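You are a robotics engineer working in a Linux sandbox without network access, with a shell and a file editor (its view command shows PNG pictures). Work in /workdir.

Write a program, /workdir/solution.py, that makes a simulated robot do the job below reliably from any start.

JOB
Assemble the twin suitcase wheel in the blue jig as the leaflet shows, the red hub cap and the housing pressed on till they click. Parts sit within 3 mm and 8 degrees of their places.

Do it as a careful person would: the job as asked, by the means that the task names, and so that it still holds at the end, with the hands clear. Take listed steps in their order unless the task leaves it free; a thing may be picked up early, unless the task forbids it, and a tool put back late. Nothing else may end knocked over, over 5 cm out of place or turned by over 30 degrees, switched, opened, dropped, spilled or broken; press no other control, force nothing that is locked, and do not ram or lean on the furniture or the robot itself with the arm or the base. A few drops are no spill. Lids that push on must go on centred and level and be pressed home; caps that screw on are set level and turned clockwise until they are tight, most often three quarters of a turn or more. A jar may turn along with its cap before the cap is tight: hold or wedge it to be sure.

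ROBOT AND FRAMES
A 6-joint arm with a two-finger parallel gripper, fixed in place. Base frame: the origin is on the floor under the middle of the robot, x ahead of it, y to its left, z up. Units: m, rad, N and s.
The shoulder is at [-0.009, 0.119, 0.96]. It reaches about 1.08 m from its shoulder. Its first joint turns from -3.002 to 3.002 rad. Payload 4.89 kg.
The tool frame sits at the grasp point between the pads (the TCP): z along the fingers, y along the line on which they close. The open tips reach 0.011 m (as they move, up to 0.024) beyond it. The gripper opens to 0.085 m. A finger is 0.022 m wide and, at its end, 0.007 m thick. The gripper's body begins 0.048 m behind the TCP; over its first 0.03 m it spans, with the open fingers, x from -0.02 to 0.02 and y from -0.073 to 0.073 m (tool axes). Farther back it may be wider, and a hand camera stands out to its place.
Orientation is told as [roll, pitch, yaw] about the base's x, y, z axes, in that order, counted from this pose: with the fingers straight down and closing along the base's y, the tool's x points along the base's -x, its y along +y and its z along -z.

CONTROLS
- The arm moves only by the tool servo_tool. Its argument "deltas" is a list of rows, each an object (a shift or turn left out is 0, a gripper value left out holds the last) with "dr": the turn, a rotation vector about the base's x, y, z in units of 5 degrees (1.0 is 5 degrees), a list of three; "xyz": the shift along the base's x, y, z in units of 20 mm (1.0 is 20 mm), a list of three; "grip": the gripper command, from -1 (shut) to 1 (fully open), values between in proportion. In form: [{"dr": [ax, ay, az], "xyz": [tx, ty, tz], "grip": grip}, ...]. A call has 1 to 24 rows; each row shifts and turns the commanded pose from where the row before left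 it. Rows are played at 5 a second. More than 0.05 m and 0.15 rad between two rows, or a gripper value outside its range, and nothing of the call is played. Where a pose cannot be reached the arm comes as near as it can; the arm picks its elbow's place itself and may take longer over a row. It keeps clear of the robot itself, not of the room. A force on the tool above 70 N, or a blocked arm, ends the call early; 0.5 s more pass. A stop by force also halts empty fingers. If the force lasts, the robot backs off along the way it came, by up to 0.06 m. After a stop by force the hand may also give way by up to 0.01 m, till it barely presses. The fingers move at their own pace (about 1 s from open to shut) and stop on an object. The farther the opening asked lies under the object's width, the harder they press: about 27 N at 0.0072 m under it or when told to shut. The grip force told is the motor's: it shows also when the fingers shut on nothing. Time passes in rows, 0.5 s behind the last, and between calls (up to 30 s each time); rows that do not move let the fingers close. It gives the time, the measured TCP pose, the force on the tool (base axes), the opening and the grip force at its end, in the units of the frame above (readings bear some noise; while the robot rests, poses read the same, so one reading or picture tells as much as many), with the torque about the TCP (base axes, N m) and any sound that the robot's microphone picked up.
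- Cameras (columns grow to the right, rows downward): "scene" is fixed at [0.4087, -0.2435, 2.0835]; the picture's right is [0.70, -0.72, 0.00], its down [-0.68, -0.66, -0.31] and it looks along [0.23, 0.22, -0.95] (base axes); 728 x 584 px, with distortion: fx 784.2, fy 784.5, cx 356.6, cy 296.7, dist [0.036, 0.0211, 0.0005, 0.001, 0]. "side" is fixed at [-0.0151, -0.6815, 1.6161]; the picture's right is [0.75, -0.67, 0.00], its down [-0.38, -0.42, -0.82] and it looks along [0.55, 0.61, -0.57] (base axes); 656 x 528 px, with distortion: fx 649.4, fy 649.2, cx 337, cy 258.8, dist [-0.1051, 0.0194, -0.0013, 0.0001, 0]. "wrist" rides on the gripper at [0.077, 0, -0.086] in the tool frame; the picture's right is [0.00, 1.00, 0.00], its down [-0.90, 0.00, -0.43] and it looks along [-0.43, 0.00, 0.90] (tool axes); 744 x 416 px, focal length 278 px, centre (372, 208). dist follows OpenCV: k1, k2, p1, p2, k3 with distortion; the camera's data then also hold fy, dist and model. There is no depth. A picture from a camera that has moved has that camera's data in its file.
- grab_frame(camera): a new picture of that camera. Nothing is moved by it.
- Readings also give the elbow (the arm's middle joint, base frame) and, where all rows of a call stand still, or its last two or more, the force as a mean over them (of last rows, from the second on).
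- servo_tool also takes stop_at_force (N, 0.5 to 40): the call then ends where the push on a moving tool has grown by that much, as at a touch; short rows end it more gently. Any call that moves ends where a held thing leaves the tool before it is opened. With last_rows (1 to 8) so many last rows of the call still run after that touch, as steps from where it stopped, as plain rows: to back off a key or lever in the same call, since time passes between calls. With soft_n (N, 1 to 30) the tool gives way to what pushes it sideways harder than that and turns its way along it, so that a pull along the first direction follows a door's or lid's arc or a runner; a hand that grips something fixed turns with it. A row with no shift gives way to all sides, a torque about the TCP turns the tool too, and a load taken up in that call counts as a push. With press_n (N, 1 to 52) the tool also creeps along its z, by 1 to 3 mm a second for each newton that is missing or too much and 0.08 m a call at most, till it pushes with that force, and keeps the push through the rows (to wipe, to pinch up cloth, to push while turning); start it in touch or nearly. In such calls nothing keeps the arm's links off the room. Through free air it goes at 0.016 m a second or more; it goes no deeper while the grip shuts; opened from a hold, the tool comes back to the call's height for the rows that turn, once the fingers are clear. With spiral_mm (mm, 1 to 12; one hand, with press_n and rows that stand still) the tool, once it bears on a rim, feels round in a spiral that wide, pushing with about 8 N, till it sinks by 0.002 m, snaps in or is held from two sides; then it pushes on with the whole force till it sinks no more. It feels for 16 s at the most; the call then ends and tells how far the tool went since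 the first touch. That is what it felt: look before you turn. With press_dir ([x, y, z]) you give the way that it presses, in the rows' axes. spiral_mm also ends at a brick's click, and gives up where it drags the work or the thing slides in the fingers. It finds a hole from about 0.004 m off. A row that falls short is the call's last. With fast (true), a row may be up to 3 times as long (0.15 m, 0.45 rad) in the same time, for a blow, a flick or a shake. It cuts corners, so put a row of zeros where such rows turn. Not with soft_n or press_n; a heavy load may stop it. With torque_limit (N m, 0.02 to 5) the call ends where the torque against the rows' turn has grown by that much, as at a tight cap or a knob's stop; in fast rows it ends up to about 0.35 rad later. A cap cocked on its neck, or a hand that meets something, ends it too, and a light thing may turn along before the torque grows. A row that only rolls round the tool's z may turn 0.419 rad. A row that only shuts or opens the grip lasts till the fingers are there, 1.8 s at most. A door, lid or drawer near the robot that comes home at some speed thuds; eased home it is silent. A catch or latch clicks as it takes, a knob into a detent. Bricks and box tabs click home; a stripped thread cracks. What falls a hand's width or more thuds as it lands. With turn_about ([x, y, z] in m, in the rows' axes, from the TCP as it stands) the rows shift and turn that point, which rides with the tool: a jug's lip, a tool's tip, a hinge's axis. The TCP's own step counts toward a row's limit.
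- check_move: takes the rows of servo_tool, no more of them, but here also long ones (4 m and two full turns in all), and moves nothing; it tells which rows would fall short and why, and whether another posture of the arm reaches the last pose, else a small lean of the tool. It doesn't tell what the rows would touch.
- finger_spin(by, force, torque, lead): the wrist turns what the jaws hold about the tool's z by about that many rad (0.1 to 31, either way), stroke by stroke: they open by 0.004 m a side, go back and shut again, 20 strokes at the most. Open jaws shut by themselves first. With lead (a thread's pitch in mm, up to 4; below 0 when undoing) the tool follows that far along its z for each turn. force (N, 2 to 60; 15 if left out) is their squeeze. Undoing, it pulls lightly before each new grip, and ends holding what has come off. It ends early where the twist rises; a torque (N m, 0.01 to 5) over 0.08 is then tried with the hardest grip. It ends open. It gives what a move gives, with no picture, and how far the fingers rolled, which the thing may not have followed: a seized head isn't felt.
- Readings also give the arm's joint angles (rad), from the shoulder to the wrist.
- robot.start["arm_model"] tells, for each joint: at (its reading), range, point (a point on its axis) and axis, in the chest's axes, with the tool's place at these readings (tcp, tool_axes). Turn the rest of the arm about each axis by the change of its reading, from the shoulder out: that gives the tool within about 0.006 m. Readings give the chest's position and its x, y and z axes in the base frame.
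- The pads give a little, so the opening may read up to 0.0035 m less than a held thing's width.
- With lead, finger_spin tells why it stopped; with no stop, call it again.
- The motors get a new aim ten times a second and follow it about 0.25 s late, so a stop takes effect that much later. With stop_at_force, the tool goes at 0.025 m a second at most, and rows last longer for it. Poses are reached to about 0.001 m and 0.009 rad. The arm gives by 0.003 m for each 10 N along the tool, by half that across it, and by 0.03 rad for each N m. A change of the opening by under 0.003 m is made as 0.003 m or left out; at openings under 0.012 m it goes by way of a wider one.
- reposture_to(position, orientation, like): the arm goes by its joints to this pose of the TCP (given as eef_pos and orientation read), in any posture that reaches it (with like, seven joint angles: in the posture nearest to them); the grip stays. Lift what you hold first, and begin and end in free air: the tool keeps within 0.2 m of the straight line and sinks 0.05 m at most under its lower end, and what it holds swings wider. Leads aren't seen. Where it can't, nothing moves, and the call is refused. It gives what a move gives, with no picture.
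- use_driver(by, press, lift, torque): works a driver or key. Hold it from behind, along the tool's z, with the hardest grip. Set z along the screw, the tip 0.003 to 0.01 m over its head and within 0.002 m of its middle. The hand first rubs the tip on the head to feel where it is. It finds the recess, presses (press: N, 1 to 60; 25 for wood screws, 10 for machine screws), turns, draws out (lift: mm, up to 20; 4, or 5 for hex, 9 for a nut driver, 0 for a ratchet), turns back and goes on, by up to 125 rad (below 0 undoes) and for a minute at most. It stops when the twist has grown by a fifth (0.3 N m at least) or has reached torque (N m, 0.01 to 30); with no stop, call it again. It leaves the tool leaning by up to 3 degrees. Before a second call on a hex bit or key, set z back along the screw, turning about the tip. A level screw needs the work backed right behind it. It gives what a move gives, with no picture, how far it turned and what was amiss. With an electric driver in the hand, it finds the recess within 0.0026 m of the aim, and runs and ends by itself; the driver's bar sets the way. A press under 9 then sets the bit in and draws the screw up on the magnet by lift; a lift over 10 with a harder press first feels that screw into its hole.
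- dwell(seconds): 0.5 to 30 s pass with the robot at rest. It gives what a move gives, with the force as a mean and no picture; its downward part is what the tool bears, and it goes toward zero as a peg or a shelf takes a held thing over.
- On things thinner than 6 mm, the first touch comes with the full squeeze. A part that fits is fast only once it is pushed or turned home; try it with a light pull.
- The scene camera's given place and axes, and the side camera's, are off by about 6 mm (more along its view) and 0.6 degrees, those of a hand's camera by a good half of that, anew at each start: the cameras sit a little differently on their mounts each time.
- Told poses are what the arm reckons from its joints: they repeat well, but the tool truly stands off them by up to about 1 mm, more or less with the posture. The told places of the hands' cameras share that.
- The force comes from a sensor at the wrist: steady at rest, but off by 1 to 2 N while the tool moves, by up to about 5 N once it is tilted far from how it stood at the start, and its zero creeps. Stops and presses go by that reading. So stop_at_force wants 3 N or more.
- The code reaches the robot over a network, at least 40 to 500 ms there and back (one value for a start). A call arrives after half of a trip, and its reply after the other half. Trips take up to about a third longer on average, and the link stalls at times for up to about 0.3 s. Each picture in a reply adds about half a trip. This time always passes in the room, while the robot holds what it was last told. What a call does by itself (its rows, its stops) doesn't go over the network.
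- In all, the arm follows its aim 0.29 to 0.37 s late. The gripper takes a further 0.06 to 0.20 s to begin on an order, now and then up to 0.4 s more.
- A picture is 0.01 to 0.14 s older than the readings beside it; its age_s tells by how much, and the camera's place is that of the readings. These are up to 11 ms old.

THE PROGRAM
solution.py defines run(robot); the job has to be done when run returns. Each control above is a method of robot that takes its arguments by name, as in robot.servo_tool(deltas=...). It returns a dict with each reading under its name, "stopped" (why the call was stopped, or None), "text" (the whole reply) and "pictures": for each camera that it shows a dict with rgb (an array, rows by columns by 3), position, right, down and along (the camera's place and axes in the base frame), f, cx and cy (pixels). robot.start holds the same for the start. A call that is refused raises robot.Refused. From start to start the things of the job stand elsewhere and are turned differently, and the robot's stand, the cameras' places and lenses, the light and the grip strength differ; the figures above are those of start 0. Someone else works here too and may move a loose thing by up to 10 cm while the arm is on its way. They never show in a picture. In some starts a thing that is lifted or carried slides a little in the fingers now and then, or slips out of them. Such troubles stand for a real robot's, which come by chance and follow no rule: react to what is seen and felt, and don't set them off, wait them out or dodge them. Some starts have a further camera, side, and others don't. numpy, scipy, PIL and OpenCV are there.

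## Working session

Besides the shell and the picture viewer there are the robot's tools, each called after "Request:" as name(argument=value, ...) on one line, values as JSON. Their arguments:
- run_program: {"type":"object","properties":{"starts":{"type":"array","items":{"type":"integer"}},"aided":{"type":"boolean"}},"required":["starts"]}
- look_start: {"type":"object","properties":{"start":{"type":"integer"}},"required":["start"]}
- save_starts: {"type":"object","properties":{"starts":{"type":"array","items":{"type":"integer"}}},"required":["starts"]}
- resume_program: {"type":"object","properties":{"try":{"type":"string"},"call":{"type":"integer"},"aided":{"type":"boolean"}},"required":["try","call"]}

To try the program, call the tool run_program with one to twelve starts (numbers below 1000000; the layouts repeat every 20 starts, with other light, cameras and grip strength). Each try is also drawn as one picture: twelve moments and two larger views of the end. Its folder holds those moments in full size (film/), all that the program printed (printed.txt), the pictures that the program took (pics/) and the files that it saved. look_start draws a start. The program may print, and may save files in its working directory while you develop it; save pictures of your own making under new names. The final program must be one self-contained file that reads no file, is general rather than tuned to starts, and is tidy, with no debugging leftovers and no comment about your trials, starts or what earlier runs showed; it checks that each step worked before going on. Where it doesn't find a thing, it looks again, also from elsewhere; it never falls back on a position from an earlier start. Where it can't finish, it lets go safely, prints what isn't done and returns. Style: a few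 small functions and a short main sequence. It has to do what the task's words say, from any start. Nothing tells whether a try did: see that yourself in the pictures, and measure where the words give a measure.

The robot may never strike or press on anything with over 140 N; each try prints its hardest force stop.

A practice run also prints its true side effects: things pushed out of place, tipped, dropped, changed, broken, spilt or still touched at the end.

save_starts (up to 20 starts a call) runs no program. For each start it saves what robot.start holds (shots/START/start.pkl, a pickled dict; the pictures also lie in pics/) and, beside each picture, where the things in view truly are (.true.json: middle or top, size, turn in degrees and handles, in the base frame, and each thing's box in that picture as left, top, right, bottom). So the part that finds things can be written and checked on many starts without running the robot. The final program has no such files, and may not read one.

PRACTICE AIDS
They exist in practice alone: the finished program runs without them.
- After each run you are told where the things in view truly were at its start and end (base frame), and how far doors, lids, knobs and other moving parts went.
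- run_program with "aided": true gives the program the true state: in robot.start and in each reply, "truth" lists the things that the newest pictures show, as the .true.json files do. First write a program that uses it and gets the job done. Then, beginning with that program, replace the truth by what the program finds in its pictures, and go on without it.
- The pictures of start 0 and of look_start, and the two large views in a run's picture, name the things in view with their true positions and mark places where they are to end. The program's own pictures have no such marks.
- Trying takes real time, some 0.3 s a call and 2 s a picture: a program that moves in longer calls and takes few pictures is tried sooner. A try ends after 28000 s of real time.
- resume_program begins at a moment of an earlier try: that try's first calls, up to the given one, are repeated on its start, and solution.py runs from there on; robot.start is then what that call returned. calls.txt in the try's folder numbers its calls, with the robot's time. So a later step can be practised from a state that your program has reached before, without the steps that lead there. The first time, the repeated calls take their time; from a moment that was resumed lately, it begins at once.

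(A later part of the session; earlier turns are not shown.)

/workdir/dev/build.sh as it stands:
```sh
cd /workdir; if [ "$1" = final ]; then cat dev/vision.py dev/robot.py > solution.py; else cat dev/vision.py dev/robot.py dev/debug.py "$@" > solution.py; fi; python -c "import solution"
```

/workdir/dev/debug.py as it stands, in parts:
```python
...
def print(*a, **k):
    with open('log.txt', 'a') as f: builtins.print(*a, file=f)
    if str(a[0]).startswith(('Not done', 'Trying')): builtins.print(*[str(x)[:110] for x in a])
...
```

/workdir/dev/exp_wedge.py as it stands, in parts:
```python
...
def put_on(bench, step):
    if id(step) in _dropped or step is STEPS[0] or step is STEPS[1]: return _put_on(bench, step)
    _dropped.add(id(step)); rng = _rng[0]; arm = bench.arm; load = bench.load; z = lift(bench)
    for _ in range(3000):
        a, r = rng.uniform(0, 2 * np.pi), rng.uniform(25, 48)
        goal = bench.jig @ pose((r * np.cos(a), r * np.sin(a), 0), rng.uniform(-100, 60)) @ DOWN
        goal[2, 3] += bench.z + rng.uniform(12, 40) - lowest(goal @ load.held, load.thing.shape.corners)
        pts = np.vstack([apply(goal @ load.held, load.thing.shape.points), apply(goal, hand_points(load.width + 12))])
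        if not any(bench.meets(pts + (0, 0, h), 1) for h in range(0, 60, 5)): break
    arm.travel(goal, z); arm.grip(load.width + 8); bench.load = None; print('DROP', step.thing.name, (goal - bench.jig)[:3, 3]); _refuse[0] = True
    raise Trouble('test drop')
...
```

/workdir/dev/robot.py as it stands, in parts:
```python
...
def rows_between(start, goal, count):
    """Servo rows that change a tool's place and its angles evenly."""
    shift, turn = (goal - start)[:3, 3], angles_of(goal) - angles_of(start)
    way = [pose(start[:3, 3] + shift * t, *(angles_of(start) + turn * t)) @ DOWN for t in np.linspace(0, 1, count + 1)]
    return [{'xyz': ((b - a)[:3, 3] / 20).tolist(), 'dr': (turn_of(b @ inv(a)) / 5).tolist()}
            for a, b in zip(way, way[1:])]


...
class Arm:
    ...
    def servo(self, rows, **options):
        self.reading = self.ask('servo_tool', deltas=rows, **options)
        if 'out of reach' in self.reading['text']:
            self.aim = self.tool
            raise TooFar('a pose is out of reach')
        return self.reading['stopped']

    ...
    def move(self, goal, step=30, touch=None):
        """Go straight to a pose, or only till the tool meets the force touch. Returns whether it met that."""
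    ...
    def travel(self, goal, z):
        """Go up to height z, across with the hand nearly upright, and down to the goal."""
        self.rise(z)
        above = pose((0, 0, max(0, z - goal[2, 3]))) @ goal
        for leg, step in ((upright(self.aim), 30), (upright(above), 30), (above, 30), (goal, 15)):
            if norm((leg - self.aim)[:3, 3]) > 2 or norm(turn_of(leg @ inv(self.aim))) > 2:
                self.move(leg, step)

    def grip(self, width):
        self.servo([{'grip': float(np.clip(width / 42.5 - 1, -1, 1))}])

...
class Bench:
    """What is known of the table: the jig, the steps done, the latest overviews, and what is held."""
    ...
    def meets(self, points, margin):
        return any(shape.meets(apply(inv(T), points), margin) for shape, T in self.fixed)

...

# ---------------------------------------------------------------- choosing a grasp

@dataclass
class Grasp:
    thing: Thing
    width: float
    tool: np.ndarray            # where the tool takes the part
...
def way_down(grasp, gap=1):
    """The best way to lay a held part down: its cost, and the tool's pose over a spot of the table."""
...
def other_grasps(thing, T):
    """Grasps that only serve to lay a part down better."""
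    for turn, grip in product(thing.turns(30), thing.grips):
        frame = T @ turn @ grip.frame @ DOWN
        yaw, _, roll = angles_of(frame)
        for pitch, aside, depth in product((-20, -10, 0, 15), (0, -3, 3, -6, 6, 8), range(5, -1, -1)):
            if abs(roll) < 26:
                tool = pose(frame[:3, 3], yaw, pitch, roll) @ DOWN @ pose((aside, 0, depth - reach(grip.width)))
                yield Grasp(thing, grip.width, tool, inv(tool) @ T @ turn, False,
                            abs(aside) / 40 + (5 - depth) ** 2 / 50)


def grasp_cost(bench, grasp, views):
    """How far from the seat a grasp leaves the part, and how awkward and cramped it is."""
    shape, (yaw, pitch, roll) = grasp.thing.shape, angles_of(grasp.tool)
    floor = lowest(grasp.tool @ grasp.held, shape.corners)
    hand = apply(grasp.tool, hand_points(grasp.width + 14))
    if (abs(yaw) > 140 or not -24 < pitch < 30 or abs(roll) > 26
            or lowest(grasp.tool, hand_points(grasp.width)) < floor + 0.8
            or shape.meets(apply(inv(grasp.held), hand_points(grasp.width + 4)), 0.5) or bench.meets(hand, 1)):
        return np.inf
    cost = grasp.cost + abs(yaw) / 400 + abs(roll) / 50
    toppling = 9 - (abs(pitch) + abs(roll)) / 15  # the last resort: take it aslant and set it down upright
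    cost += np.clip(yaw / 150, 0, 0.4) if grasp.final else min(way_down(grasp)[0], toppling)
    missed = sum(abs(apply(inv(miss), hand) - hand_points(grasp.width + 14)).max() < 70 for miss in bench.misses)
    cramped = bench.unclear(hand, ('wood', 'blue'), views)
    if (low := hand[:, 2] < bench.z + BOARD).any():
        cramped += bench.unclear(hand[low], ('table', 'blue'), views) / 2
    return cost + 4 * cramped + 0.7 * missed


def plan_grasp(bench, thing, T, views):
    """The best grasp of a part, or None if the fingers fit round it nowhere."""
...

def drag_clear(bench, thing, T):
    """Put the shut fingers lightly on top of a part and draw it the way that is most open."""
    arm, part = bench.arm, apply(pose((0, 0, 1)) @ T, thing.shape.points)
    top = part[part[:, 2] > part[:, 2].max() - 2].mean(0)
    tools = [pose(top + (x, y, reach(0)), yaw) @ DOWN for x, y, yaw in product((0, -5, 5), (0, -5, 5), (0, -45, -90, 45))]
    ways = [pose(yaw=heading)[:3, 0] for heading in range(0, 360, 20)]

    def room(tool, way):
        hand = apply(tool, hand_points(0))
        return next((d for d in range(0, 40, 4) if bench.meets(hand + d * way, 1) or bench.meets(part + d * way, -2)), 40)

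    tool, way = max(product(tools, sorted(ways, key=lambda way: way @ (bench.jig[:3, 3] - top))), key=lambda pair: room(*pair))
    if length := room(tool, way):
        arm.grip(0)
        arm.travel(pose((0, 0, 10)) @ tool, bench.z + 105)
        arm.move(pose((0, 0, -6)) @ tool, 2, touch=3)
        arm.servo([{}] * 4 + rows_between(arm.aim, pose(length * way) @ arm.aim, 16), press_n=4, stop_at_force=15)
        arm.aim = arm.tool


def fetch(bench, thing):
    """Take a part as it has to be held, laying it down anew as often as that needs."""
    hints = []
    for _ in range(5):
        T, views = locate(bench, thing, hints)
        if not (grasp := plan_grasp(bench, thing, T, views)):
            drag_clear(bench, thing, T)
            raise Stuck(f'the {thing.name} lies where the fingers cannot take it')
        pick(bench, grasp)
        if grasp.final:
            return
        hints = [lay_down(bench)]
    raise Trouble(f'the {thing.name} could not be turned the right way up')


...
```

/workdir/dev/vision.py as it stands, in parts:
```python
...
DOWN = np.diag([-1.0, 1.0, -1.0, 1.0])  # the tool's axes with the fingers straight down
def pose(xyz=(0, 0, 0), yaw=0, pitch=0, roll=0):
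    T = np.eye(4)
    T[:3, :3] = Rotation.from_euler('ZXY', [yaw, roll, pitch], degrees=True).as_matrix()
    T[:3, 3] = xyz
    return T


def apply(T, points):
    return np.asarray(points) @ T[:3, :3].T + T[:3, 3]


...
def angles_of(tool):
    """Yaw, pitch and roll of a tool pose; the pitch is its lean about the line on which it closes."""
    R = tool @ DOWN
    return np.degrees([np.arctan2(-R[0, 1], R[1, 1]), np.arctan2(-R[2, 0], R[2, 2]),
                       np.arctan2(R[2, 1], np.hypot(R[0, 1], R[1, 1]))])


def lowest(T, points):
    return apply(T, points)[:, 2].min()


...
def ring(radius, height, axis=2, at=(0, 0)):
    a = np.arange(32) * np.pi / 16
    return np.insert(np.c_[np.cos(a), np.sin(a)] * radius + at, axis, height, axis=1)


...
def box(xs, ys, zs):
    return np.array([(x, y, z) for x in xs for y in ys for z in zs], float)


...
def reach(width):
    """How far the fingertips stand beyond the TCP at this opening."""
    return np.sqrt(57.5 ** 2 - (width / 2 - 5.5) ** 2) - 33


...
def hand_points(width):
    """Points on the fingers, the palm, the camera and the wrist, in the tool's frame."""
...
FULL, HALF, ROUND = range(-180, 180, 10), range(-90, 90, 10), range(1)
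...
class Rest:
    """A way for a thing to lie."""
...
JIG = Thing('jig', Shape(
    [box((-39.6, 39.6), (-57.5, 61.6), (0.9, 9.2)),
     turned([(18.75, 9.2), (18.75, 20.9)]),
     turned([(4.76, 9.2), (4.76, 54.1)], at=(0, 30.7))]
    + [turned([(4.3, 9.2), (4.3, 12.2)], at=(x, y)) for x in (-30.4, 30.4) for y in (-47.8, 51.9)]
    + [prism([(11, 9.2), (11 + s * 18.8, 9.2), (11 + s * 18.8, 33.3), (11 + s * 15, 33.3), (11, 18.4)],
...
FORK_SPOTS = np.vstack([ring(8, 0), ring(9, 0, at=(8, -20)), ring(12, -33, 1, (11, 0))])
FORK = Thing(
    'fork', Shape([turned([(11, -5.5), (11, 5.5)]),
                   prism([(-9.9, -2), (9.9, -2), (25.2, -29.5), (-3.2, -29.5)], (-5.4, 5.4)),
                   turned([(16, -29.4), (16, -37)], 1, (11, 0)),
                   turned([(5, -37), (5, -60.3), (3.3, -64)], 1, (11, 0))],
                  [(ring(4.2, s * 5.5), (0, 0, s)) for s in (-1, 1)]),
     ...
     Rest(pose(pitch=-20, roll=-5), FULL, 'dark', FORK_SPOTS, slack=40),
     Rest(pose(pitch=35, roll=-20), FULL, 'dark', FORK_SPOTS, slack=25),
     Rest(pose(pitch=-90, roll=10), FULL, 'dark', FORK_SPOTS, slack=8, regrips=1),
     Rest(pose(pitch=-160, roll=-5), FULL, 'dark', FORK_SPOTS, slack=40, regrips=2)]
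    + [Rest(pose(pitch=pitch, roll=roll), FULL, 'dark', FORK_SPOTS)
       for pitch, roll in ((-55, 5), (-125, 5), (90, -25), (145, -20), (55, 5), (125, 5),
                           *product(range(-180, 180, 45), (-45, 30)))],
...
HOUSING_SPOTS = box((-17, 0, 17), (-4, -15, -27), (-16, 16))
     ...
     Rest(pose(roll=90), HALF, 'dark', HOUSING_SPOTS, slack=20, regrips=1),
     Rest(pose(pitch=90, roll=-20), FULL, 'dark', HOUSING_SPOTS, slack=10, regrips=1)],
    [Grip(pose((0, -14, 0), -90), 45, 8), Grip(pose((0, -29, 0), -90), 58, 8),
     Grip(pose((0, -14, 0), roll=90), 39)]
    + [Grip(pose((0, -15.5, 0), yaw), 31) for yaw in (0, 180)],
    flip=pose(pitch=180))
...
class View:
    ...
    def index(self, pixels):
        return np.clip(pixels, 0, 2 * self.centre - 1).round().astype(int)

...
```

```bash
cd /workdir && r=runs/036_start241; awk '/^MEAS v66/{p=1} /^MEAS v130/{p=0} p' $r/log.txt | grep "pick\|^PLAN\|^Trying" | grep -v "^  mv" | cut -c1-170; echo; r=runs/036_start245; awk '/^DROP housing/{p=1} p' $r/log.txt | grep "^MEAS\|^PLAN\|^Trying\|^DROP\|drag_clear {" | cut -c1-150 | head -30; S=80,70,3 python dev/crops.py 036_start241:625,-44,755:65,036_start241:625,-44,755:67 2>&1 | tail -3; cat dev/crops.py
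```

```text
PLAN [-15.   0.   2.] w 32 cost 1.83 down 1.46 [ -0. -14. -15.] off 0.07 0s
  do #268 pick {'grip': 46} t=561.4 p=[634.9 -48.1 861.7] a=[-14.3  -0.1   1.9] F=[0.0, 0.3, -0.5] w=46.5 
FIT pick v67 fork q=0.71 moved=[-2.5 -1.  -0.9][ 0.  0. -0.] c=[626.2 -44.6 753.1] ypr=[ 76. -62.   8.] err=[ 1.2 -0.6 -1.9] tilt=98
  do #272 pick {'stop_at_force': 6} t=566.7 p=[635.8 -47.1 802.1] a=[-14.8   0.1   1.8] F=[0.0, 0.7, 1.0] w=46.5 ['stopped in row 9: FS']
Trying again: the fork has moved or was missed
PLAN [76. 15.  9.] w 7.6 cost 1.99 down 1.17 [-0. 51. -5.] off 0.17 1s
  do #322 pick {'grip': 22} t=704.7 p=[646.7 -44.  865.8] a=[75.6 14.9  8.9] F=[-0.3, 0.5, -0.2] w=21.3 
  do #326 pick {'stop_at_force': 6} t=711.0 p=[637.4 -53.5 797.3] a=[75.7 14.9  8.4] F=[-0.5, 0.3, 0.4] w=21.3 ['stopped in row 12: FS']
Trying again: the fork has moved or was missed
PLAN [ 76. -20.   8.] w 7.6 cost 1.99 down 1.05 [-0. 16. -5.] off 0.23 1s
  do #376 pick {'grip': 22} t=848.0 p=[631.8 -86.6 863.9] a=[ 76.  -19.9   8.1] F=[0.2, -0.7, 1.3] w=21.9 
  do #380 pick {'stop_at_force': 6} t=853.9 p=[631.7 -76.2 803.6] a=[ 75.6 -19.9   8.2] F=[0.7, -1.6, 2.1] w=21.9 ['stopped in row 9: FS']
Trying again: the fork has moved or was missed
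PLAN [-14. -20.  -1.] w 32 cost 1.97 down 1.54 [ -0. -22. -15.] off 0.23 0s
  do #430 pick {'grip': 46} t=989.3 p=[613.2 -38.8 859.9] a=[-14.2 -20.   -1.1] F=[0.3, 1.4, 0.1] w=45.9 
  do #433 pick {'stop_at_force': 6} t=994.1 p=[623.3 -40.9 803.2] a=[-14.3 -20.   -1.2] F=[0.2, 1.7, 0.6] w=45.9 ['stopped in row 9: FS']
Trying again: the fork has moved or was missed
PLAN [-14.  15.  -2.] w 32 cost 2.14 down 1.41 [  0.  -0. -15.] off 0.47 0s
  do #483 pick {'grip': 46} t=1118.3 p=[658.3 -47.4 860.1] a=[-13.8  15.   -2.2] F=[-0.2, -0.2, -0.1] w=45.9 
  do #485 pick {'stop_at_force': 6} t=1122.6 p=[644.  -46.5 777.1] a=[-13.8  15.1  -2.2] F=[0.3, -0.3, 0.0] w=45.9 
  do #486 pick {'grip': 0} t=1124.1 p=[644.  -46.4 777.2] a=[-13.8  15.   -2.2] F=[0.5, -0.3, -0.2] w=31.5 

DROP housing [-43.   17.   57.4]
MEAS v277 housing q=0.71 c=[681.3 173.4 770.3] ypr=[73. -0. -1.] err=[ 0.3 -0.6  0.3] tilt=90 low=10.0 14s
PLAN [-17.  -1.   0.] w 45 cost 0.26 final 0s
  do #1252 drag_clear {'grip': 0} t=2565.5 p=[640.8 171.  845.6] a=[-80.   -0.1  -0.1] F=[0.1, -0.3, -0.4] w=0.0 
  do #1255 drag_clear {'stop_at_force': 3} t=2569.7 p=[686.5 171.7 817.4] a=[-89.9  -0.1  -0.1] F=[0.1, -0.5, 0.1] w=0.0 ['stopped in row 7: FS']
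  do #1256 drag_clear {'press_n': 4, 'stop_at_force': 15} t=2574.4 p=[649.9 186.1 808.4] a=[-89.9  -0.2   0.1] F=[0.6, 0.2, 2.0] w=0.0 
Trying again: the housing lies where the fingers cannot take it
MEAS v293 housing none near [667.2 190.8 756.1] best q=0.35
MEAS v296 housing none near [664.6 161.  763.7] best q=0.34
MEAS v305 housing none near [667.9 184.1 763.7] best q=0.36
MEAS v308 housing none near [651.3 155.5 760.4] best q=0.37
MEAS v311 housing none near [661.3 218.5 763.7] best q=0.39
Trying again: the housing was not found
MEAS v327 housing none near [666.9 184.7 755.8] best q=0.37
MEAS v336 housing none near [669.  184.7 763.7] best q=0.36
MEAS v339 housing none near [660.3 151.8 763.7] best q=0.35
MEAS v342 housing none near [669.3 224.6 760.4] best q=0.36
    r,p,ns=spec.split(':'); run=sorted(glob.glob(f'/workdir/runs/*{r}'))[-1]; p=[float(x) for x in p.split(',')]; fits=pickle.load(open(run+'/fits.pkl','rb')); row=[]
    ^^^^^^
ValueError: too many values to unpack (expected 3)
"""crops.py RUN x,y,z n,n,.. [hw hh sc] : crops round a point, with the fits drawn"""
import sys; sys.path.insert(0,'/workdir/dev')
from ov import *
import os; out=[]; hw,hh,sc=eval(os.environ.get("S","90,70,2"))
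for spec in sys.argv[1:]:
    r,p,ns=spec.split(':'); run=sorted(glob.glob(f'/workdir/runs/*{r}'))[-1]; p=[float(x) for x in p.split(',')]; fits=pickle.load(open(run+'/fits.pkl','rb')); row=[]
    for n in map(int,ns.split(',')):
        v=load(run,n); im=crop(v,[(TH[f[2]].shape,f[3]) for f in fits if f[1]==n],v.project([p])[0],hw,hh,sc); cv2.putText(im,f'{r}:{n}',(3,14),0,.5,(0,255,255)); row.append(im)
    out.append(np.hstack(row))
w=max(o.shape[1] for o in out); cv2.imwrite('/workdir/view/a.png',np.vstack([np.pad(o,((0,0),(0,w-o.shape[1]),(0,0))) for o in out]))
```

```bash
cd /workdir && S=100,75,3 python dev/crops.py 036_start241:625,-44,755:64,65,67 036_start245:663,183,765:291,292,293
```

```text
(no output)
```

View /workdir/view/a.png

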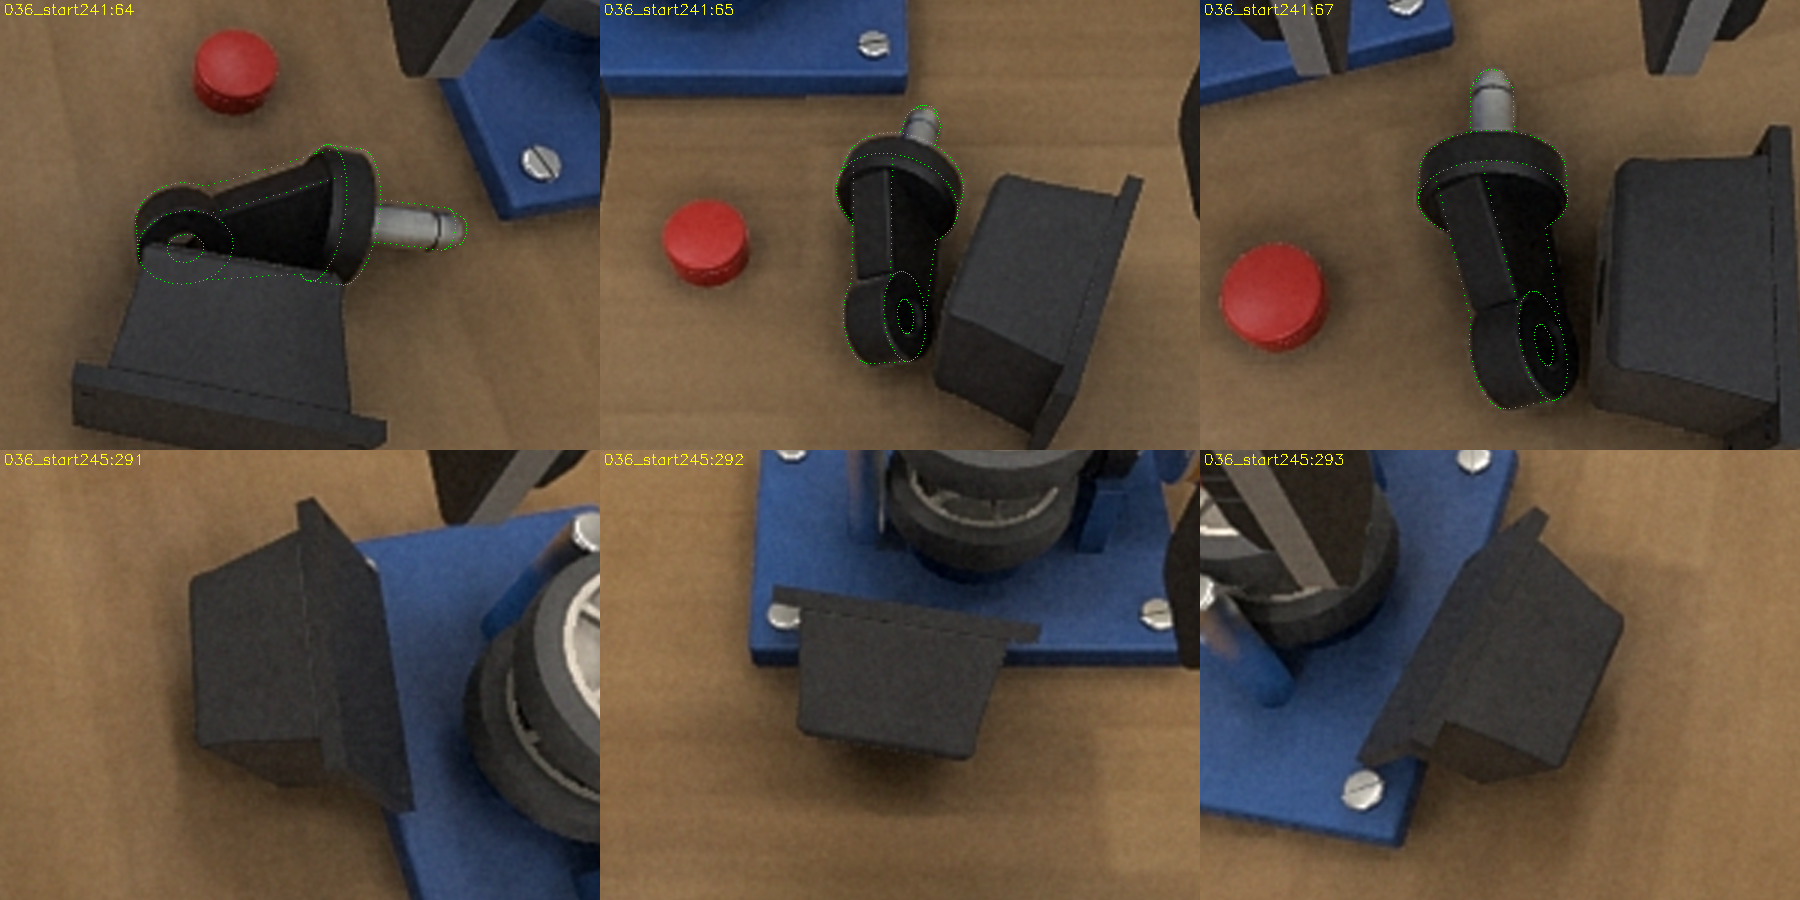

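```bash
cd /workdir && cat dev/t_askew.py | head -40; echo ....; cat dev/t_re.py | head -50
```

```text
import sys; sys.path.insert(0,'/workdir/dev')
from ov import *
from multiprocessing import Pool
def job(run):
    out=[]
    try: fits=pickle.load(open(run+'/fits.pkl','rb'))
    except Exception: return out
    last=-5
    for who,n,name,T,q in fits:
        if who!='in_hand': continue
        first=n>last+1; last=n
        if not first: continue
        try: v=load(run,n)
        except Exception: continue
        shape=TH[name].shape; pads=v.tool@pose((0,0,reach(v.width)-4)); r=[]
        for fx in (0.2,3):
            f=max((fit([v],shape,pads@pose((0,0,down),pitch=swing)@inv(pads)@T,pads,(fx,0.7,3,0.1,5,1),(8,5,3,2,1.5)) for down in range(0,25,4) for swing in (0,-15,15)),key=lambda f:f.quality)
            d=inv(pads)@f.pose@inv(T)@pads; r.append((f.quality,d[0,3],d[2,3],turn_of(d)[1]))
        out.append((run[-12:],n,name,q,*r))
    return out
if __name__=='__main__':
    runs=[r for g in sys.argv[1:] for r in sorted(glob.glob('/workdir/runs/'+g))]
    rows=sum(Pool(2).map(job,runs,1),[]); pickle.dump(rows,open('/workdir/dev/askew.pkl','wb')); print(len(rows))
    for r in rows:
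        if r[5][0]>max(r[3],r[4][0])+0.06 or r[3]<0.45 or (r[4][0]>r[3] and abs(r[4][2])>1.5):
            print(*r[:3],'firm %.2f'%r[3],'| slid %.2f %.1f %.1f %.0f'%r[4],'| askew %.2f %.1f %.1f %.0f'%r[5])
....
"""measure again on recorded views; prints what differs from the record.  t_re.py NAMEPART RUNGLOB.."""
import sys,glob,pickle,re,time; sys.path.insert(0,'/workdir')
exec(open('dev/vision.py').read()+open('dev/robot.py').read())
from multiprocessing import Pool
np.set_printoptions(precision=0,suppress=True,linewidth=200); cv2.setNumThreads(1)
TH={t.name:t for t in (JIG,PIN,WHEEL,FORK,CAP,BEARING,HOUSING)}
def load(run,n):
    pic,tool,w,table,mount,bl,truth=pickle.load(open(f'{run}/v{n:03d}.pkl','rb'))
    pic['rgb']=cv2.imdecode(pic['rgb'],1); return View(pic,tool,w,table,mount,[(TH[k].shape,T) for k,T in bl])
def one(c):
    run,n,name,T0,q0=c; vs=[load(run,k) for k in (n-2,n-1,n)]; th=TH[name]; t0=time.time()
    b=Bench(None); b.fixed=vs[0].blockers[1:]; b.jig=b.fixed[0][1]; near=vs[1].tool[:3,3]+(40,0,0)
    T=measure(b,vs,th,near); dt=time.time()-t0
    if T is None and T0 is None: return None,dt
    if T is not None and T0 is not None:
        d=min(norm(apply(T@s,th.shape.corners)-apply(T0,th.shape.corners),axis=1).max() for s in th.turns(3))
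        if d<2: return None,dt
    else: d=-1
    q=fit(vs,th.shape,T,T,(0,)*6,(1.5,)).quality if T is not None else 0
    return f"{run[-3:]}:{n} {name} was q={q0:.2f} now q={q:.2f} d={d:.1f} {angles_of(T@DOWN) if T is not None else ''}",dt
if __name__=='__main__':
    cases=[]
    for run in sorted(sum((glob.glob(a) for a in sys.argv[2:]),[])):
        fits={f[1]:f for f in pickle.load(open(run+'/fits.pkl','rb')) if f[0]=='measure'}
        for n,name,none in re.findall(r'^MEAS v(\d+) ([a-z ]+?) (none|q=)',open(run+'/log.txt').read(),re.M):
            if re.search(sys.argv[1],name): cases.append((run,int(n),name,*((None,0) if none=='none' else fits[int(n)][3:5])))
    with Pool(2) as p: res=p.map(one,cases,1)
    for r,_ in res:
        if r: print(r)
    print(len(res),'cases, mean time',np.mean([r[1] for r in res]))
```

```bash
cd /workdir && python - <<'EOF'
s=open('dev/vision.py').read()
s=s.replace('''     Rest(pose(pitch=90, roll=-20), FULL, 'dark', HOUSING_SPOTS, slack=10, regrips=1)],
''','''     Rest(pose(pitch=90, roll=-20), FULL, 'dark', HOUSING_SPOTS, slack=10, regrips=1)]
    + [Rest(pose(pitch=pitch, roll=roll), FULL, 'dark', HOUSING_SPOTS)
       for pitch, roll in (*product((0, 90), (-60, 30, 60)), (0, -30), *product((-35, 35), (-35, 0, 35)))],
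''')
s=s.replace('''     Rest(pose(pitch=-160, roll=-5), FULL, 'dark', FORK_SPOTS, slack=40, regrips=2)]
''','''     Rest(pose(pitch=-160, roll=-5), FULL, 'dark', FORK_SPOTS, slack=40, regrips=2),
     Rest(pose(pitch=145, roll=-20), FULL, 'dark', FORK_SPOTS, slack=25, regrips=2)]
''').replace("(90, -25), (145, -20), (55, 5)","(90, -25), (55, 5)")
open('dev/vision.py','w').write(s)
s=open('dev/robot.py').read()
s=s.replace("if abs(roll) < 26:","if abs(roll) < MOST_ROLL:").replace("or abs(roll) > 26","or abs(roll) > MOST_ROLL")
s=s.replace('''# ---------------------------------------------------------------- choosing a grasp

''','''# ---------------------------------------------------------------- choosing a grasp

MOST_ROLL = 29  # how far the line on which the pads close may slope


''')
open('dev/robot.py','w').write(s)
EOF
cat > dev/t_edge.py <<'EOF'
exec(open('dev/vision.py').read()+open('dev/robot.py').read())
np.set_printoptions(precision=0,suppress=True)
b=Bench(None); b.fixed=[(JIG.shape,b.jig)]; b.unclear=lambda *a:0
for yaw in range(-180,180,30):
    R=pose(yaw=yaw,pitch=91,roll=-28); T=b.jig@pose((-100,150,-lowest(R,FORK.shape.corners)))@R
    g=plan_grasp(b,FORK,T,[]); d=way_down(g)
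    print(yaw,angles_of(g.tool),g.width,'%.2f'%grasp_cost(b,g,[]),None if d[1] is None else (angles_of(d[1]),angles_of(d[1]@g.held@DOWN)[1:]))
EOF
python dev/t_edge.py; timeout 500 python dev/t_re.py housing 'runs/036_*' 'runs/034_*'
```

```text
-180 [ 74. -10. -27.] 32 1.89 (array([-0., -0., 15.]), array([ 44., -21.]))
-150 [-76.   0.  27.] 32 1.90 (array([  0., -10., -15.]), array([ 44., -21.]))
-120 [-46.  -0.  27.] 32 1.83 (array([ -0., -10., -15.]), array([ 44., -21.]))
-90 [-16.  -0.  27.] 32 1.75 (array([ -0., -10., -15.]), array([ 44., -21.]))
-60 [14.  0. 27.] 32 1.75 (array([ -0., -10., -15.]), array([ 44., -21.]))
-30 [44.  0. 27.] 32 1.82 (array([ -0., -10., -15.]), array([ 44., -21.]))
0 [74. -0. 27.] 32 1.90 (array([ -0., -10., -15.]), array([ 44., -21.]))
30 [-76. -10. -27.] 32 1.89 (array([-0., -0., 15.]), array([ 44., -21.]))
60 [-46. -10. -27.] 32 1.82 (array([-0., -0., 15.]), array([ 44., -21.]))
90 [-16. -10. -27.] 32 1.74 (array([-0., -0., 15.]), array([ 44., -21.]))
120 [ 14. -10. -27.] 32 1.74 (array([-0., -0., 15.]), array([ 44., -21.]))
150 [ 44. -10. -27.] 32 1.81 (array([-0., -0., 15.]), array([ 44., -21.]))
245:293 housing was q=0.00 now q=0.70 d=-1.0 [ 79.  -0. -35.]
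245:296 housing was q=0.00 now q=0.73 d=-1.0 [ 79.   0. -35.]
245:305 housing was q=0.00 now q=0.67 d=-1.0 [ 79.   0. -35.]
245:308 housing was q=0.00 now q=0.71 d=-1.0 [ 79.   0. -35.]
245:311 housing was q=0.00 now q=0.72 d=-1.0 [ 79.  -0. -35.]
245:327 housing was q=0.00 now q=0.72 d=-1.0 [ 79.   0. -35.]
245:336 housing was q=0.00 now q=0.72 d=-1.0 [ 79.  -0. -35.]
245:339 housing was q=0.00 now q=0.68 d=-1.0 [ 79.   0. -35.]
245:342 housing was q=0.00 now q=0.70 d=-1.0 [ 79.  -0. -35.]
31 cases, mean time 21.09246483156758
```

```bash
cd /workdir && sed -i "s/Rest(pose(pitch=35, roll=-20), FULL, 'dark', FORK_SPOTS, slack=25)/Rest(pose(pitch=30, roll=-20), FULL, 'dark', FORK_SPOTS, slack=17)/; s/Rest(pose(pitch=145, roll=-20), FULL, 'dark', FORK_SPOTS, slack=25,/Rest(pose(pitch=150, roll=-20), FULL, 'dark', FORK_SPOTS, slack=17,/" dev/vision.py && python dev/t_edge.py | head -4 && python - <<'EOF'
s=open('dev/robot.py').read()
old=s[s.index("def drag_clear"):s.index("def fetch(")]
new='''def room_to_drag(bench, points, way):
    return next((length for length in range(0, 40, 4) if bench.meets(points + length * way, -1)), 40)


def drag_clear(bench, thing, T):
    """Put the shut fingers lightly on top of a part and draw it the way that is most open."""
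    arm, part = bench.arm, apply(pose((0, 0, 2)) @ T, thing.shape.points)
    top = part[part[:, 2] > part[:, 2].max() - 2].mean(0)
    tools = [pose(top + shift, yaw) @ DOWN for shift in box((0, -5, 5), (0, -5, 5), [reach(0)]) for yaw in (0, -45, -90)]
    ways = sorted(ring(1, 0), key=lambda way: way @ (bench.jig[:3, 3] - top))
    length, tool, way = max(((room_to_drag(bench, np.vstack([part, apply(tool, hand_points(4))]), way), tool, way)
                             for tool, way in product(tools, ways)), key=lambda option: option[0])
    if length:
        arm.grip(0)
        arm.travel(pose((0, 0, 10)) @ tool, bench.z + 105)
        arm.move(pose((0, 0, -7)) @ tool, 2, touch=3)
        arm.servo([{}] * 4 + rows_between(arm.aim, pose(length * way) @ arm.aim, 16), press_n=4, stop_at_force=15)
        arm.aim = arm.tool


'''
open('dev/robot.py','w').write(s.replace(old,new))
EOF
sed -i 's/_refuse\[0\] = True/_refuse[0] = rng.uniform() < 0.4/' dev/exp_wedge.py; sh dev/build.sh dev/exp_wedge.py; awk 'length>120{print FILENAME": "FNR}' dev/vision.py dev/robot.py
```

```text
-180 [  0. -20.  28.] 7.6 1.95 (array([-0., 41., 15.]), array([ 30., -15.]))
-150 [-76.   0.  27.] 32 1.98 (array([ -0.,  -9., -15.]), array([ 44., -22.]))
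-120 [-46.  -0.  27.] 32 1.90 (array([ -0.,  -9., -15.]), array([ 44., -22.]))
-90 [-16.  -0.  27.] 32 1.83 (array([  0.,  -9., -15.]), array([ 44., -22.]))
dev/robot.py: 484
```

Request:
run_program(starts=[242,243,246,249], aided=true)

```text
start 242: the program ran to its end; ended at 1876 s after 922 calls; force stops 0; side effects: none; picture: runs/037_start242/film.png
truly, at the start (base frame, m): axle pin middle [0.569, 0.015, 0.766], turned 17.0 degrees; suitcase wheel middle [0.883, 0.072, 0.746], turned 0.0 degrees; suitcase wheel middle [0.636, 0.228, 0.746], turned 5.0 degrees; wheel fork middle [0.832, -0.087, 0.768], turned -6.0 degrees; thrust bearing middle [0.752, -0.073, 0.763], turned -6.0 degrees; hub cap middle [0.905, -0.065, 0.746], turned 28.0 degrees; wheel housing middle [0.633, -0.036, 0.76], turned -17.0 degrees; roll of webbing middle [0.64, 0.555, 0.75], turned -90.0 degrees
truly, at the end (base frame, m): axle pin middle [0.77, 0.11, 0.782], turned -146.0 degrees; suitcase wheel middle [0.77, 0.111, 0.768], turned -89.0 degrees; suitcase wheel middle [0.77, 0.11, 0.794], turned -69.0 degrees; wheel fork middle [0.778, 0.084, 0.781], turned 0.0 degrees; thrust bearing middle [0.781, 0.068, 0.781], turned 180.0 degrees; hub cap middle [0.77, 0.11, 0.807], turned 45.0 degrees; wheel housing middle [0.781, 0.047, 0.781], turned -180.0 degrees; fork rest middle [0.792, -0.078, 0.751], turned -96.0 degrees; leaflet middle [1.056, 0.185, 0.873], turned -85.0 degrees
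truly, parts that move: white card box inner wall turns from 90 (shut) to 0 (open) degrees: -0 at the start, -0 to -0 on the way, -0 at the end
Trying again: stopped in row 12: the held thing left the tool; the commanded pose is now the measured one
Trying again: stopped in row 5: the held thing left the tool; the commanded pose is now the measured one
Trying again: a pose is out of reach
Trying again: a pose is out of reach
Trying again: stopped in row 4: the held thing left the tool; the commanded pose is now the measured one
Trying again: the wheel lies where the fingers cannot take it
Trying again: the hub cap lies where the fingers cannot take it

start 243: the program ran to its end; ended at 2078 s after 726 calls; force stops 0; side effects: none; picture: runs/037_start243/film.png
truly, at the start (base frame, m): axle pin middle [0.495, 0.051, 0.766], turned 99.0 degrees; suitcase wheel middle [0.599, 0.246, 0.746], turned 8.0 degrees; suitcase wheel middle [0.8, 0.266, 0.746], turned -143.0 degrees; wheel fork middle [0.799, -0.132, 0.768], turned 14.0 degrees; thrust bearing middle [0.719, -0.147, 0.763], turned 14.0 degrees; hub cap middle [0.819, 0.0, 0.746], turned 30.0 degrees; wheel housing middle [0.573, -0.009, 0.76], turned 12.0 degrees; fork rest middle [0.758, -0.137, 0.751], turned -76.0 degrees; leaflet middle [0.986, 0.027, 0.873], turned -92.0 degrees
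truly, at the end (base frame, m): axle pin middle [0.72, 0.06, 0.782], turned 9.0 degrees; suitcase wheel middle [0.72, 0.06, 0.768], turned -82.0 degrees; suitcase wheel middle [0.8, 0.266, 0.746], turned -143.0 degrees; wheel fork middle [0.861, -0.123, 0.756], turned -90.0 degrees; thrust bearing middle [0.719, -0.147, 0.763], turned 14.0 degrees; hub cap middle [0.819, 0.0, 0.746], turned 30.0 degrees; wheel housing middle [0.573, -0.009, 0.76], turned 12.0 degrees; fork rest middle [0.758, -0.137, 0.751], turned -76.0 degrees; leaflet middle [0.996, 0.026, 0.873], turned -90.0 degrees
truly, parts that move: white card box inner wall turns from 90 (shut) to 0 (open) degrees: -0 at the start, -0 to -0 on the way, -0 at the end; white card box wall top turns from 90 (shut) to 0 (open) degrees: -0 at the start, -0 to -0 on the way, -0 at the end
Trying again: stopped in row 5: the held thing left the tool; the commanded pose is now the measured one
Trying again: a pose is out of reach
Trying again: a pose is out of reach
Trying again: a pose is out of reach
Trying again: a pose is out of reach
Trying again: a pose is out of reach
Trying again: a pose is out of reach
Trying again: a pose is out of reach
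Trying again: a pose is out of reach
Trying again: a pose is out of reach
Trying again: a pose is out of reach
Trying again: a pose is out of reach
Trying again: a pose is out of reach
Trying again: a pose is out of reach
Trying again: a pose is out of reach
Trying again: a pose is out of reach
Trying again: a pose is out of reach
Trying again: a pose is out of reach
Trying again: a pose is out of reach
Trying again: a pose is out of reach
Trying again: a pose is out of reach
Trying again: a pose is out of reach
Trying again: a pose is out of reach
Trying again: a pose is out of reach
Trying again: a pose is out of reach
Trying again: a pose is out of reach
Trying again: a pose is out of reach
Trying again: a pose is out of reach
Trying again: a pose is out of reach
Not done: a pose is out of reach. Still to put on: fork, wheel, hub cap, thrust bearing, housing

start 246: the program ran to its end; ended at 1838 s after 880 calls; force stops 0; side effects: none; picture: runs/037_start246/film.png
truly, at the start (base frame, m): axle pin middle [0.684, 0.187, 0.766], turned 143.0 degrees; suitcase wheel middle [0.512, 0.131, 0.746], turned -83.0 degrees; suitcase wheel middle [0.761, 0.126, 0.746], turned -138.0 degrees; wheel fork middle [0.747, -0.187, 0.768], turned -27.0 degrees; thrust bearing middle [0.677, -0.146, 0.763], turned -27.0 degrees; hub cap middle [0.795, 0.27, 0.746], turned 134.0 degrees; wheel housing middle [0.554, -0.099, 0.76], turned 20.0 degrees
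truly, at the end (base frame, m): axle pin middle [0.67, 0.061, 0.782], turned 51.0 degrees; suitcase wheel middle [0.67, 0.061, 0.768], turned -173.0 degrees; suitcase wheel middle [0.67, 0.06, 0.794], turned 145.0 degrees; wheel fork middle [0.678, 0.034, 0.781], turned 0.0 degrees; thrust bearing middle [0.681, 0.018, 0.781], turned 1.0 degrees; hub cap middle [0.67, 0.061, 0.807], turned 51.0 degrees; wheel housing middle [0.681, -0.003, 0.781], turned 0.0 degrees; fork rest middle [0.713, -0.164, 0.751], turned -117.0 degrees; leaflet middle [0.975, 0.097, 0.873], turned -100.0 degrees
truly, parts that move: stapler arm turns from 0 (shut) to 9 (open) degrees: -0 at the start, -0 to -0 on the way, -0 at the end; white card box inner wall turns from 90 (shut) to 0 (open) degrees: -0 at the start, -0 to -0 on the way, -0 at the end; white card box wall top turns from 90 (shut) to 0 (open) degrees: -0 at the start, -0 to -0 on the way, -0 at the end; white card box right front ear turns from 90 (shut) to 0 (open) degrees: -0 at the start, -0 to -0 on the way, -0 at the end
Trying again: stopped in row 4: the held thing left the tool; the commanded pose is now the measured one
Trying again: the thrust bearing lies where the fingers cannot take it
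Trying again: the housing lies where the fingers cannot take it
Trying again: the housing has slid too far in the fingers
Trying again: the housing has slid too far in the fingers
Trying again: the housing has slid too far in the fingers

start 249: the program ran to its end; ended at 1516 s after 724 calls; force stops 0; side effects: none; picture: runs/037_start249/film.png
truly, at the start (base frame, m): axle pin middle [0.541, 0.076, 0.766], turned 102.0 degrees; suitcase wheel middle [0.68, 0.184, 0.746], turned -57.0 degrees; suitcase wheel middle [0.522, 0.136, 0.746], turned 93.0 degrees; wheel fork middle [0.771, -0.173, 0.768], turned -17.0 degrees; thrust bearing middle [0.695, -0.144, 0.763], turned -17.0 degrees; hub cap middle [0.589, 0.022, 0.746], turned 105.0 degrees; wheel housing middle [0.542, -0.103, 0.76], turned -32.0 degrees; roll of webbing middle [0.54, 0.505, 0.75], turned -90.0 degrees
truly, at the end (base frame, m): axle pin middle [0.67, 0.06, 0.782], turned 11.0 degrees; suitcase wheel middle [0.67, 0.06, 0.794], turned -135.0 degrees; suitcase wheel middle [0.67, 0.06, 0.769], turned 4.0 degrees; wheel fork middle [0.678, 0.034, 0.781], turned 0.0 degrees; thrust bearing middle [0.681, 0.018, 0.781], turned 0.0 degrees; hub cap middle [0.67, 0.06, 0.807], turned -42.0 degrees; wheel housing middle [0.681, -0.003, 0.781], turned 0.0 degrees; fork rest middle [0.733, -0.156, 0.751], turned -107.0 degrees; leaflet middle [0.993, 0.051, 0.873], turned -88.0 degrees
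truly, parts that move: stapler arm turns from 0 (shut) to 9 (open) degrees: -0 at the start, -0 to -0 on the way, -0 at the end; white card box inner wall turns from 90 (shut) to 0 (open) degrees: -0 at the start, -0 to -0 on the way, -0 at the end; white card box wall top turns from 90 (shut) to 0 (open) degrees: -0 at the start, -0 to -0 on the way, -0 at the end; white card box right front ear turns from 90 (shut) to 0 (open) degrees: -0 at the start, -0 to -0 on the way, -0 at the end; white card box front wall turns from 90 (shut) to 0 (open) degrees: -0 at the start, -0 to -0 on the way, -0 at the end; white card box left front ear turns from 90 (shut) to 0 (open) degrees: -0 at the start, -0 to -0 on the way, -0 at the end
Trying again: the wheel lies where the fingers cannot take it
```

```bash
cd /workdir; r=runs/037_start243; awk '/left the tool/{p=1} p' $r/log.txt | grep -v "^FIT is_on" | cut -c1-260 | head -90 | tail -52; echo; grep -B6 -m2 "out of reach" runs/037_start242/log.txt | cut -c1-250
```

```text
  mv #210 look_from  t=517.9 p=[ 790.6  180.4 1030.7] a=[0.1 0.2 0. ] F=[0.7, -0.5, -0.7] w=85.3 
  mv #213 look_from  t=526.8 p=[ 790.2 -110.  1031.2] a=[0.1 0.2 0. ] F=[0.9, -0.3, -0.5] w=85.3 
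  mv #216 look_from  t=538.0 p=[ 589.9 -109.7 1030.9] a=[ 0.1 -0.  -0.1] F=[1.2, -0.6, -0.4] w=85.3 
  mv #219 look_from  t=553.8 p=[ 822.5 -111.1  846.2] a=[80.  -0.   0.2] F=[0.8, -0.2, -0.4] w=85.3 
  mv #222 look_from  t=559.3 p=[ 822.3 -111.2  846.5] a=[-0.1 -0.   0. ] F=[0.5, 0.1, -0.4] w=85.3 
  mv #225 look_from  t=564.7 p=[ 822.2 -111.2  846.6] a=[-80.1   0.   -0.1] F=[0.5, 0.1, -0.2] w=85.3 
MEAS v58 fork q=0.66 c=[ 861.4 -121.7  757.3] ypr=[  0.  89. -27.] err=[0.4 1.3 1.3] tilt=63 low=0.0 26s
PLAN [ 76. -20.  25.] w 32 cost 5.71 down 1.31 [ -0. -22. -15.] off 0.70 3s
  mv #228 pick  t=596.4 p=[ 875.9 -165.6  850.6] a=[ 64.  -18.5  23.3] F=[0.5, 0.1, -0.4] w=85.3 
  do #229 pick  t=597.7 p=[ 875.8 -165.6  850.7] a=[ 63.9 -18.5  23.3] F=[0.4, 0.2, -0.5] w=85.3 ['out of reach, approached as far as the arm can: row 1 (row 1: joint 3 at its end (1 is at the shoulder); short by 0.004 m and 0.105 rad)']
Trying again: a pose is out of reach
  do #230 let_go  t=599.2 p=[ 874.5 -165.1  871.1] a=[ 64.  -18.5  22.8] F=[0.2, -0.2, -0.5] w=85.3 ['out of reach, approached as far as the arm can: row 2 (row 2: joint 3 at its end (1 is at the shoulder); short by 0.007 m and 0.0 rad)']
Trying again: a pose is out of reach
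  mv #231 let_go  t=600.9 p=[ 872.  -164.1  890.6] a=[ 63.5 -18.6  22.7] F=[0.1, 0.3, -0.7] w=85.3 
  mv #232 look_from  t=604.4 p=[701.4  40.  853.9] a=[ -0.2 -15.2   0.3] F=[0.5, 0.5, -0.1] w=85.3 
  mv #237 look_from  t=611.9 p=[714.2  59.5 853.7] a=[-69.9 -14.9   0.1] F=[0.9, -0.3, -0.8] w=85.3 
  mv #240 look_from  t=618.8 p=[714.   21.2 853.5] a=[ 69.9 -15.    0. ] F=[0.4, 0.3, -0.3] w=85.3 
  mv #243 look_from  t=624.4 p=[ 713.8   21.2 1031.4] a=[ 69.9 -15.    0. ] F=[0.1, 0.4, -0.4] w=85.3 
  mv #244 look_from  t=627.7 p=[ 589.4  180.9 1030.7] a=[ 0.1 -0.1 -0.2] F=[0.5, 0.1, -0.2] w=85.3 
  mv #247 look_from  t=632.8 p=[ 789.9  180.7 1031.3] a=[0.2 0.1 0.3] F=[0.2, -0.2, -0.7] w=85.3 
  mv #250 look_from  t=638.4 p=[ 789.5 -108.9 1031.5] a=[ 0.2 -0.   0.4] F=[0.3, 0.4, -0.6] w=85.3 
  mv #253 look_from  t=643.5 p=[ 590.3 -110.  1031.3] a=[-0.2 -0.2 -0.1] F=[0.7, 0.2, -0.7] w=85.3 
  mv #256 look_from  t=649.3 p=[ 590.6  180.6 1031.4] a=[-0.3 -0.  -0.3] F=[0.0, 0.6, -0.7] w=85.3 
  mv #259 look_from  t=662.6 p=[ 789.7  180.  1031. ] a=[-0.3  0.  -0.1] F=[0.1, -0.1, -0.3] w=85.3 
  mv #262 look_from  t=671.3 p=[ 790.1 -110.2 1031.5] a=[ 0.3 -0.   0. ] F=[0.3, -0.1, -0.5] w=85.3 
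  mv #265 look_from  t=681.4 p=[ 589.5 -109.9 1030.9] a=[ 0.3 -0.2 -0.1] F=[0.4, 0.3, -0.4] w=85.3 
  mv #268 look_from  t=697.4 p=[ 821.8 -111.8  846.7] a=[79.8 -0.1  0.1] F=[0.4, 0.5, 0.2] w=85.3 
  mv #271 look_from  t=703.0 p=[ 821.4 -112.1  846.8] a=[-0.1  0.2  0.1] F=[0.2, 0.1, -0.5] w=85.3 
  mv #274 look_from  t=708.4 p=[ 821.3 -112.1  846.7] a=[-79.9   0.3   0.1] F=[0.6, 0.6, -0.4] w=85.3 
MEAS v73 fork q=0.68 c=[ 861.5 -121.7  757.4] ypr=[  0.  89. -28.] err=[0.5 1.3 1.4] tilt=63 low=0.0 23s
PLAN [76. 15. 26.] w 32 cost 5.77 down 1.24 [ -0.   7. -15.] off 0.15 4s
  do #277 pick  t=740.1 p=[ 874.2 -120.9  851.4] a=[32.2 10.4 18.3] F=[0.1, -0.1, -0.6] w=85.3 ['out of reach, approached as far as the arm can: row 19 (row 19: joint 3 at its end (1 is at the shoulder); short by 0.005 m and 0.122 rad)']
Trying again: a pose is out of reach
  do #278 let_go  t=741.6 p=[ 872.3 -120.   870.8] a=[32.1 10.2 18. ] F=[0.3, -0.3, -0.5] w=85.3 ['out of reach, approached as far as the arm can: row 2 (row 2: joint 3 at its end (1 is at the shoulder); short by 0.007 m and 0.0 rad)']
Trying again: a pose is out of reach
  do #279 let_go  t=743.0 p=[ 870.3 -120.3  882. ] a=[32.1 10.1 18. ] F=[0.1, -0.1, -0.9] w=85.3 ['out of reach, approached as far as the arm can: row 2 (row 2: joint 3 at its end (1 is at the shoulder); short by 0.009 m and 0.0 rad)']
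Trying again: a pose is out of reach
  mv #280 let_go  t=744.4 p=[ 869.7 -119.9  890.9] a=[32.2 10.  17.7] F=[0.0, 0.2, -0.8] w=85.3 
  mv #281 look_from  t=747.5 p=[700.4  40.2 854.8] a=[ -0.1 -15.   -0.2] F=[0.2, 0.4, -0.2] w=85.3 
  mv #286 look_from  t=755.0 p=[712.9  58.9 853.5] a=[-69.8 -14.9   0.1] F=[0.1, 0.2, -0.2] w=85.3 
  mv #289 look_from  t=762.0 p=[713.6  20.8 853. ] a=[ 70.  -14.9  -0.2] F=[0.3, 0.4, 0.2] w=85.3 
  mv #292 look_from  t=767.8 p=[ 712.7   21.  1031.1] a=[ 69.7 -14.8  -0.3] F=[-0.2, 0.4, -0.5] w=85.3 
  mv #293 look_from  t=771.2 p=[ 590.1  179.8 1030.9] a=[-0.3 -0.1  0.1] F=[0.1, -0.1, -0.4] w=85.3 
  mv #296 look_from  t=776.3 p=[ 790.   180.  1030.4] a=[-0.3  0.1  0.1] F=[-0.2, 0.0, -0.8] w=85.3 
  mv #299 look_from  t=781.7 p=[ 790.3 -109.7 1031.3] a=[ 0.2 -0.1  0.4] F=[0.4, 0.0, -0.4] w=85.3 
  mv #302 look_from  t=786.9 p=[ 589.7 -109.9 1031. ] a=[ 0.2 -0.1  0.1] F=[0.2, -0.4, -0.2] w=85.3 
  mv #305 look_from  t=792.9 p=[ 590.   181.2 1030.7] a=[ 0.2  0.2 -0.1] F=[0.1, -0.5, 0.0] w=85.3 
  mv #308 look_from  t=807.4 p=[ 790.8  179.5 1030.6] a=[-0.3  0.2  0. ] F=[-0.2, 0.0, -0.2] w=85.3 
  mv #311 look_from  t=814.9 p=[ 789.1 -109.6 1031.4] a=[-0.3  0.1  0.1] F=[0.1, -0.1, -0.4] w=85.3 
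  mv #314 look_from  t=824.2 p=[ 589.5 -109.6 1031.2] a=[ 0.2 -0.3  0.1] F=[-0.1, 0.3, 0.0] w=85.3 
  mv #317 look_from  t=838.3 p=[534.5 -13.7 845.9] a=[80.1 -0.2 -0.3] F=[0.3, -0.2, 0.4] w=85.3 
  mv #320 look_from  t=843.8 p=[534.5 -13.9 846.2] a=[-0.2 -0.3  0. ] F=[0.3, 0.0, 0.1] w=85.3 

  mv #204 look_from  t=378.8 p=[ 639.2  -58.1 1030.5] a=[-0.  -0.2 -0.1] F=[-0.1, 1.1, 0.8] w=85.3 
  mv #207 look_from  t=384.4 p=[922.1 -82.2 845.1] a=[80.2 -0.   0. ] F=[-0.3, 0.6, 0.0] w=85.3 
  mv #210 look_from  t=389.1 p=[921.3 -82.1 845.4] a=[-0.4 -0.1 -0.2] F=[0.3, 0.4, 0.6] w=85.3 
  mv #213 look_from  t=393.5 p=[921.3 -82.4 845.1] a=[-80.    0.1   0. ] F=[1.0, 0.1, 1.4] w=85.3 
MEAS v50 fork q=0.68 c=[ 974.5 -103.9  755. ] ypr=[  9. -30.   0.] err=[-0.5  1.1 -0. ] tilt=90 low=0.0 26s
PLAN [-81.  -0.  -0.] w 32 cost 1.61 down 1.02 [ -0.  -5. -10.] off 0.00 1s
  do #216 pick  t=421.9 p=[ 969.3 -106.1  857.9] a=[-80.8  -0.    0.2] F=[0.5, 0.7, 0.2] w=85.3 ['out of reach, approached as far as the arm can: row 3 (row 3: joint 3 at its end (1 is at the shoulder); short by 0.01 m and 0.0 rad)']
Trying again: a pose is out of reach
```

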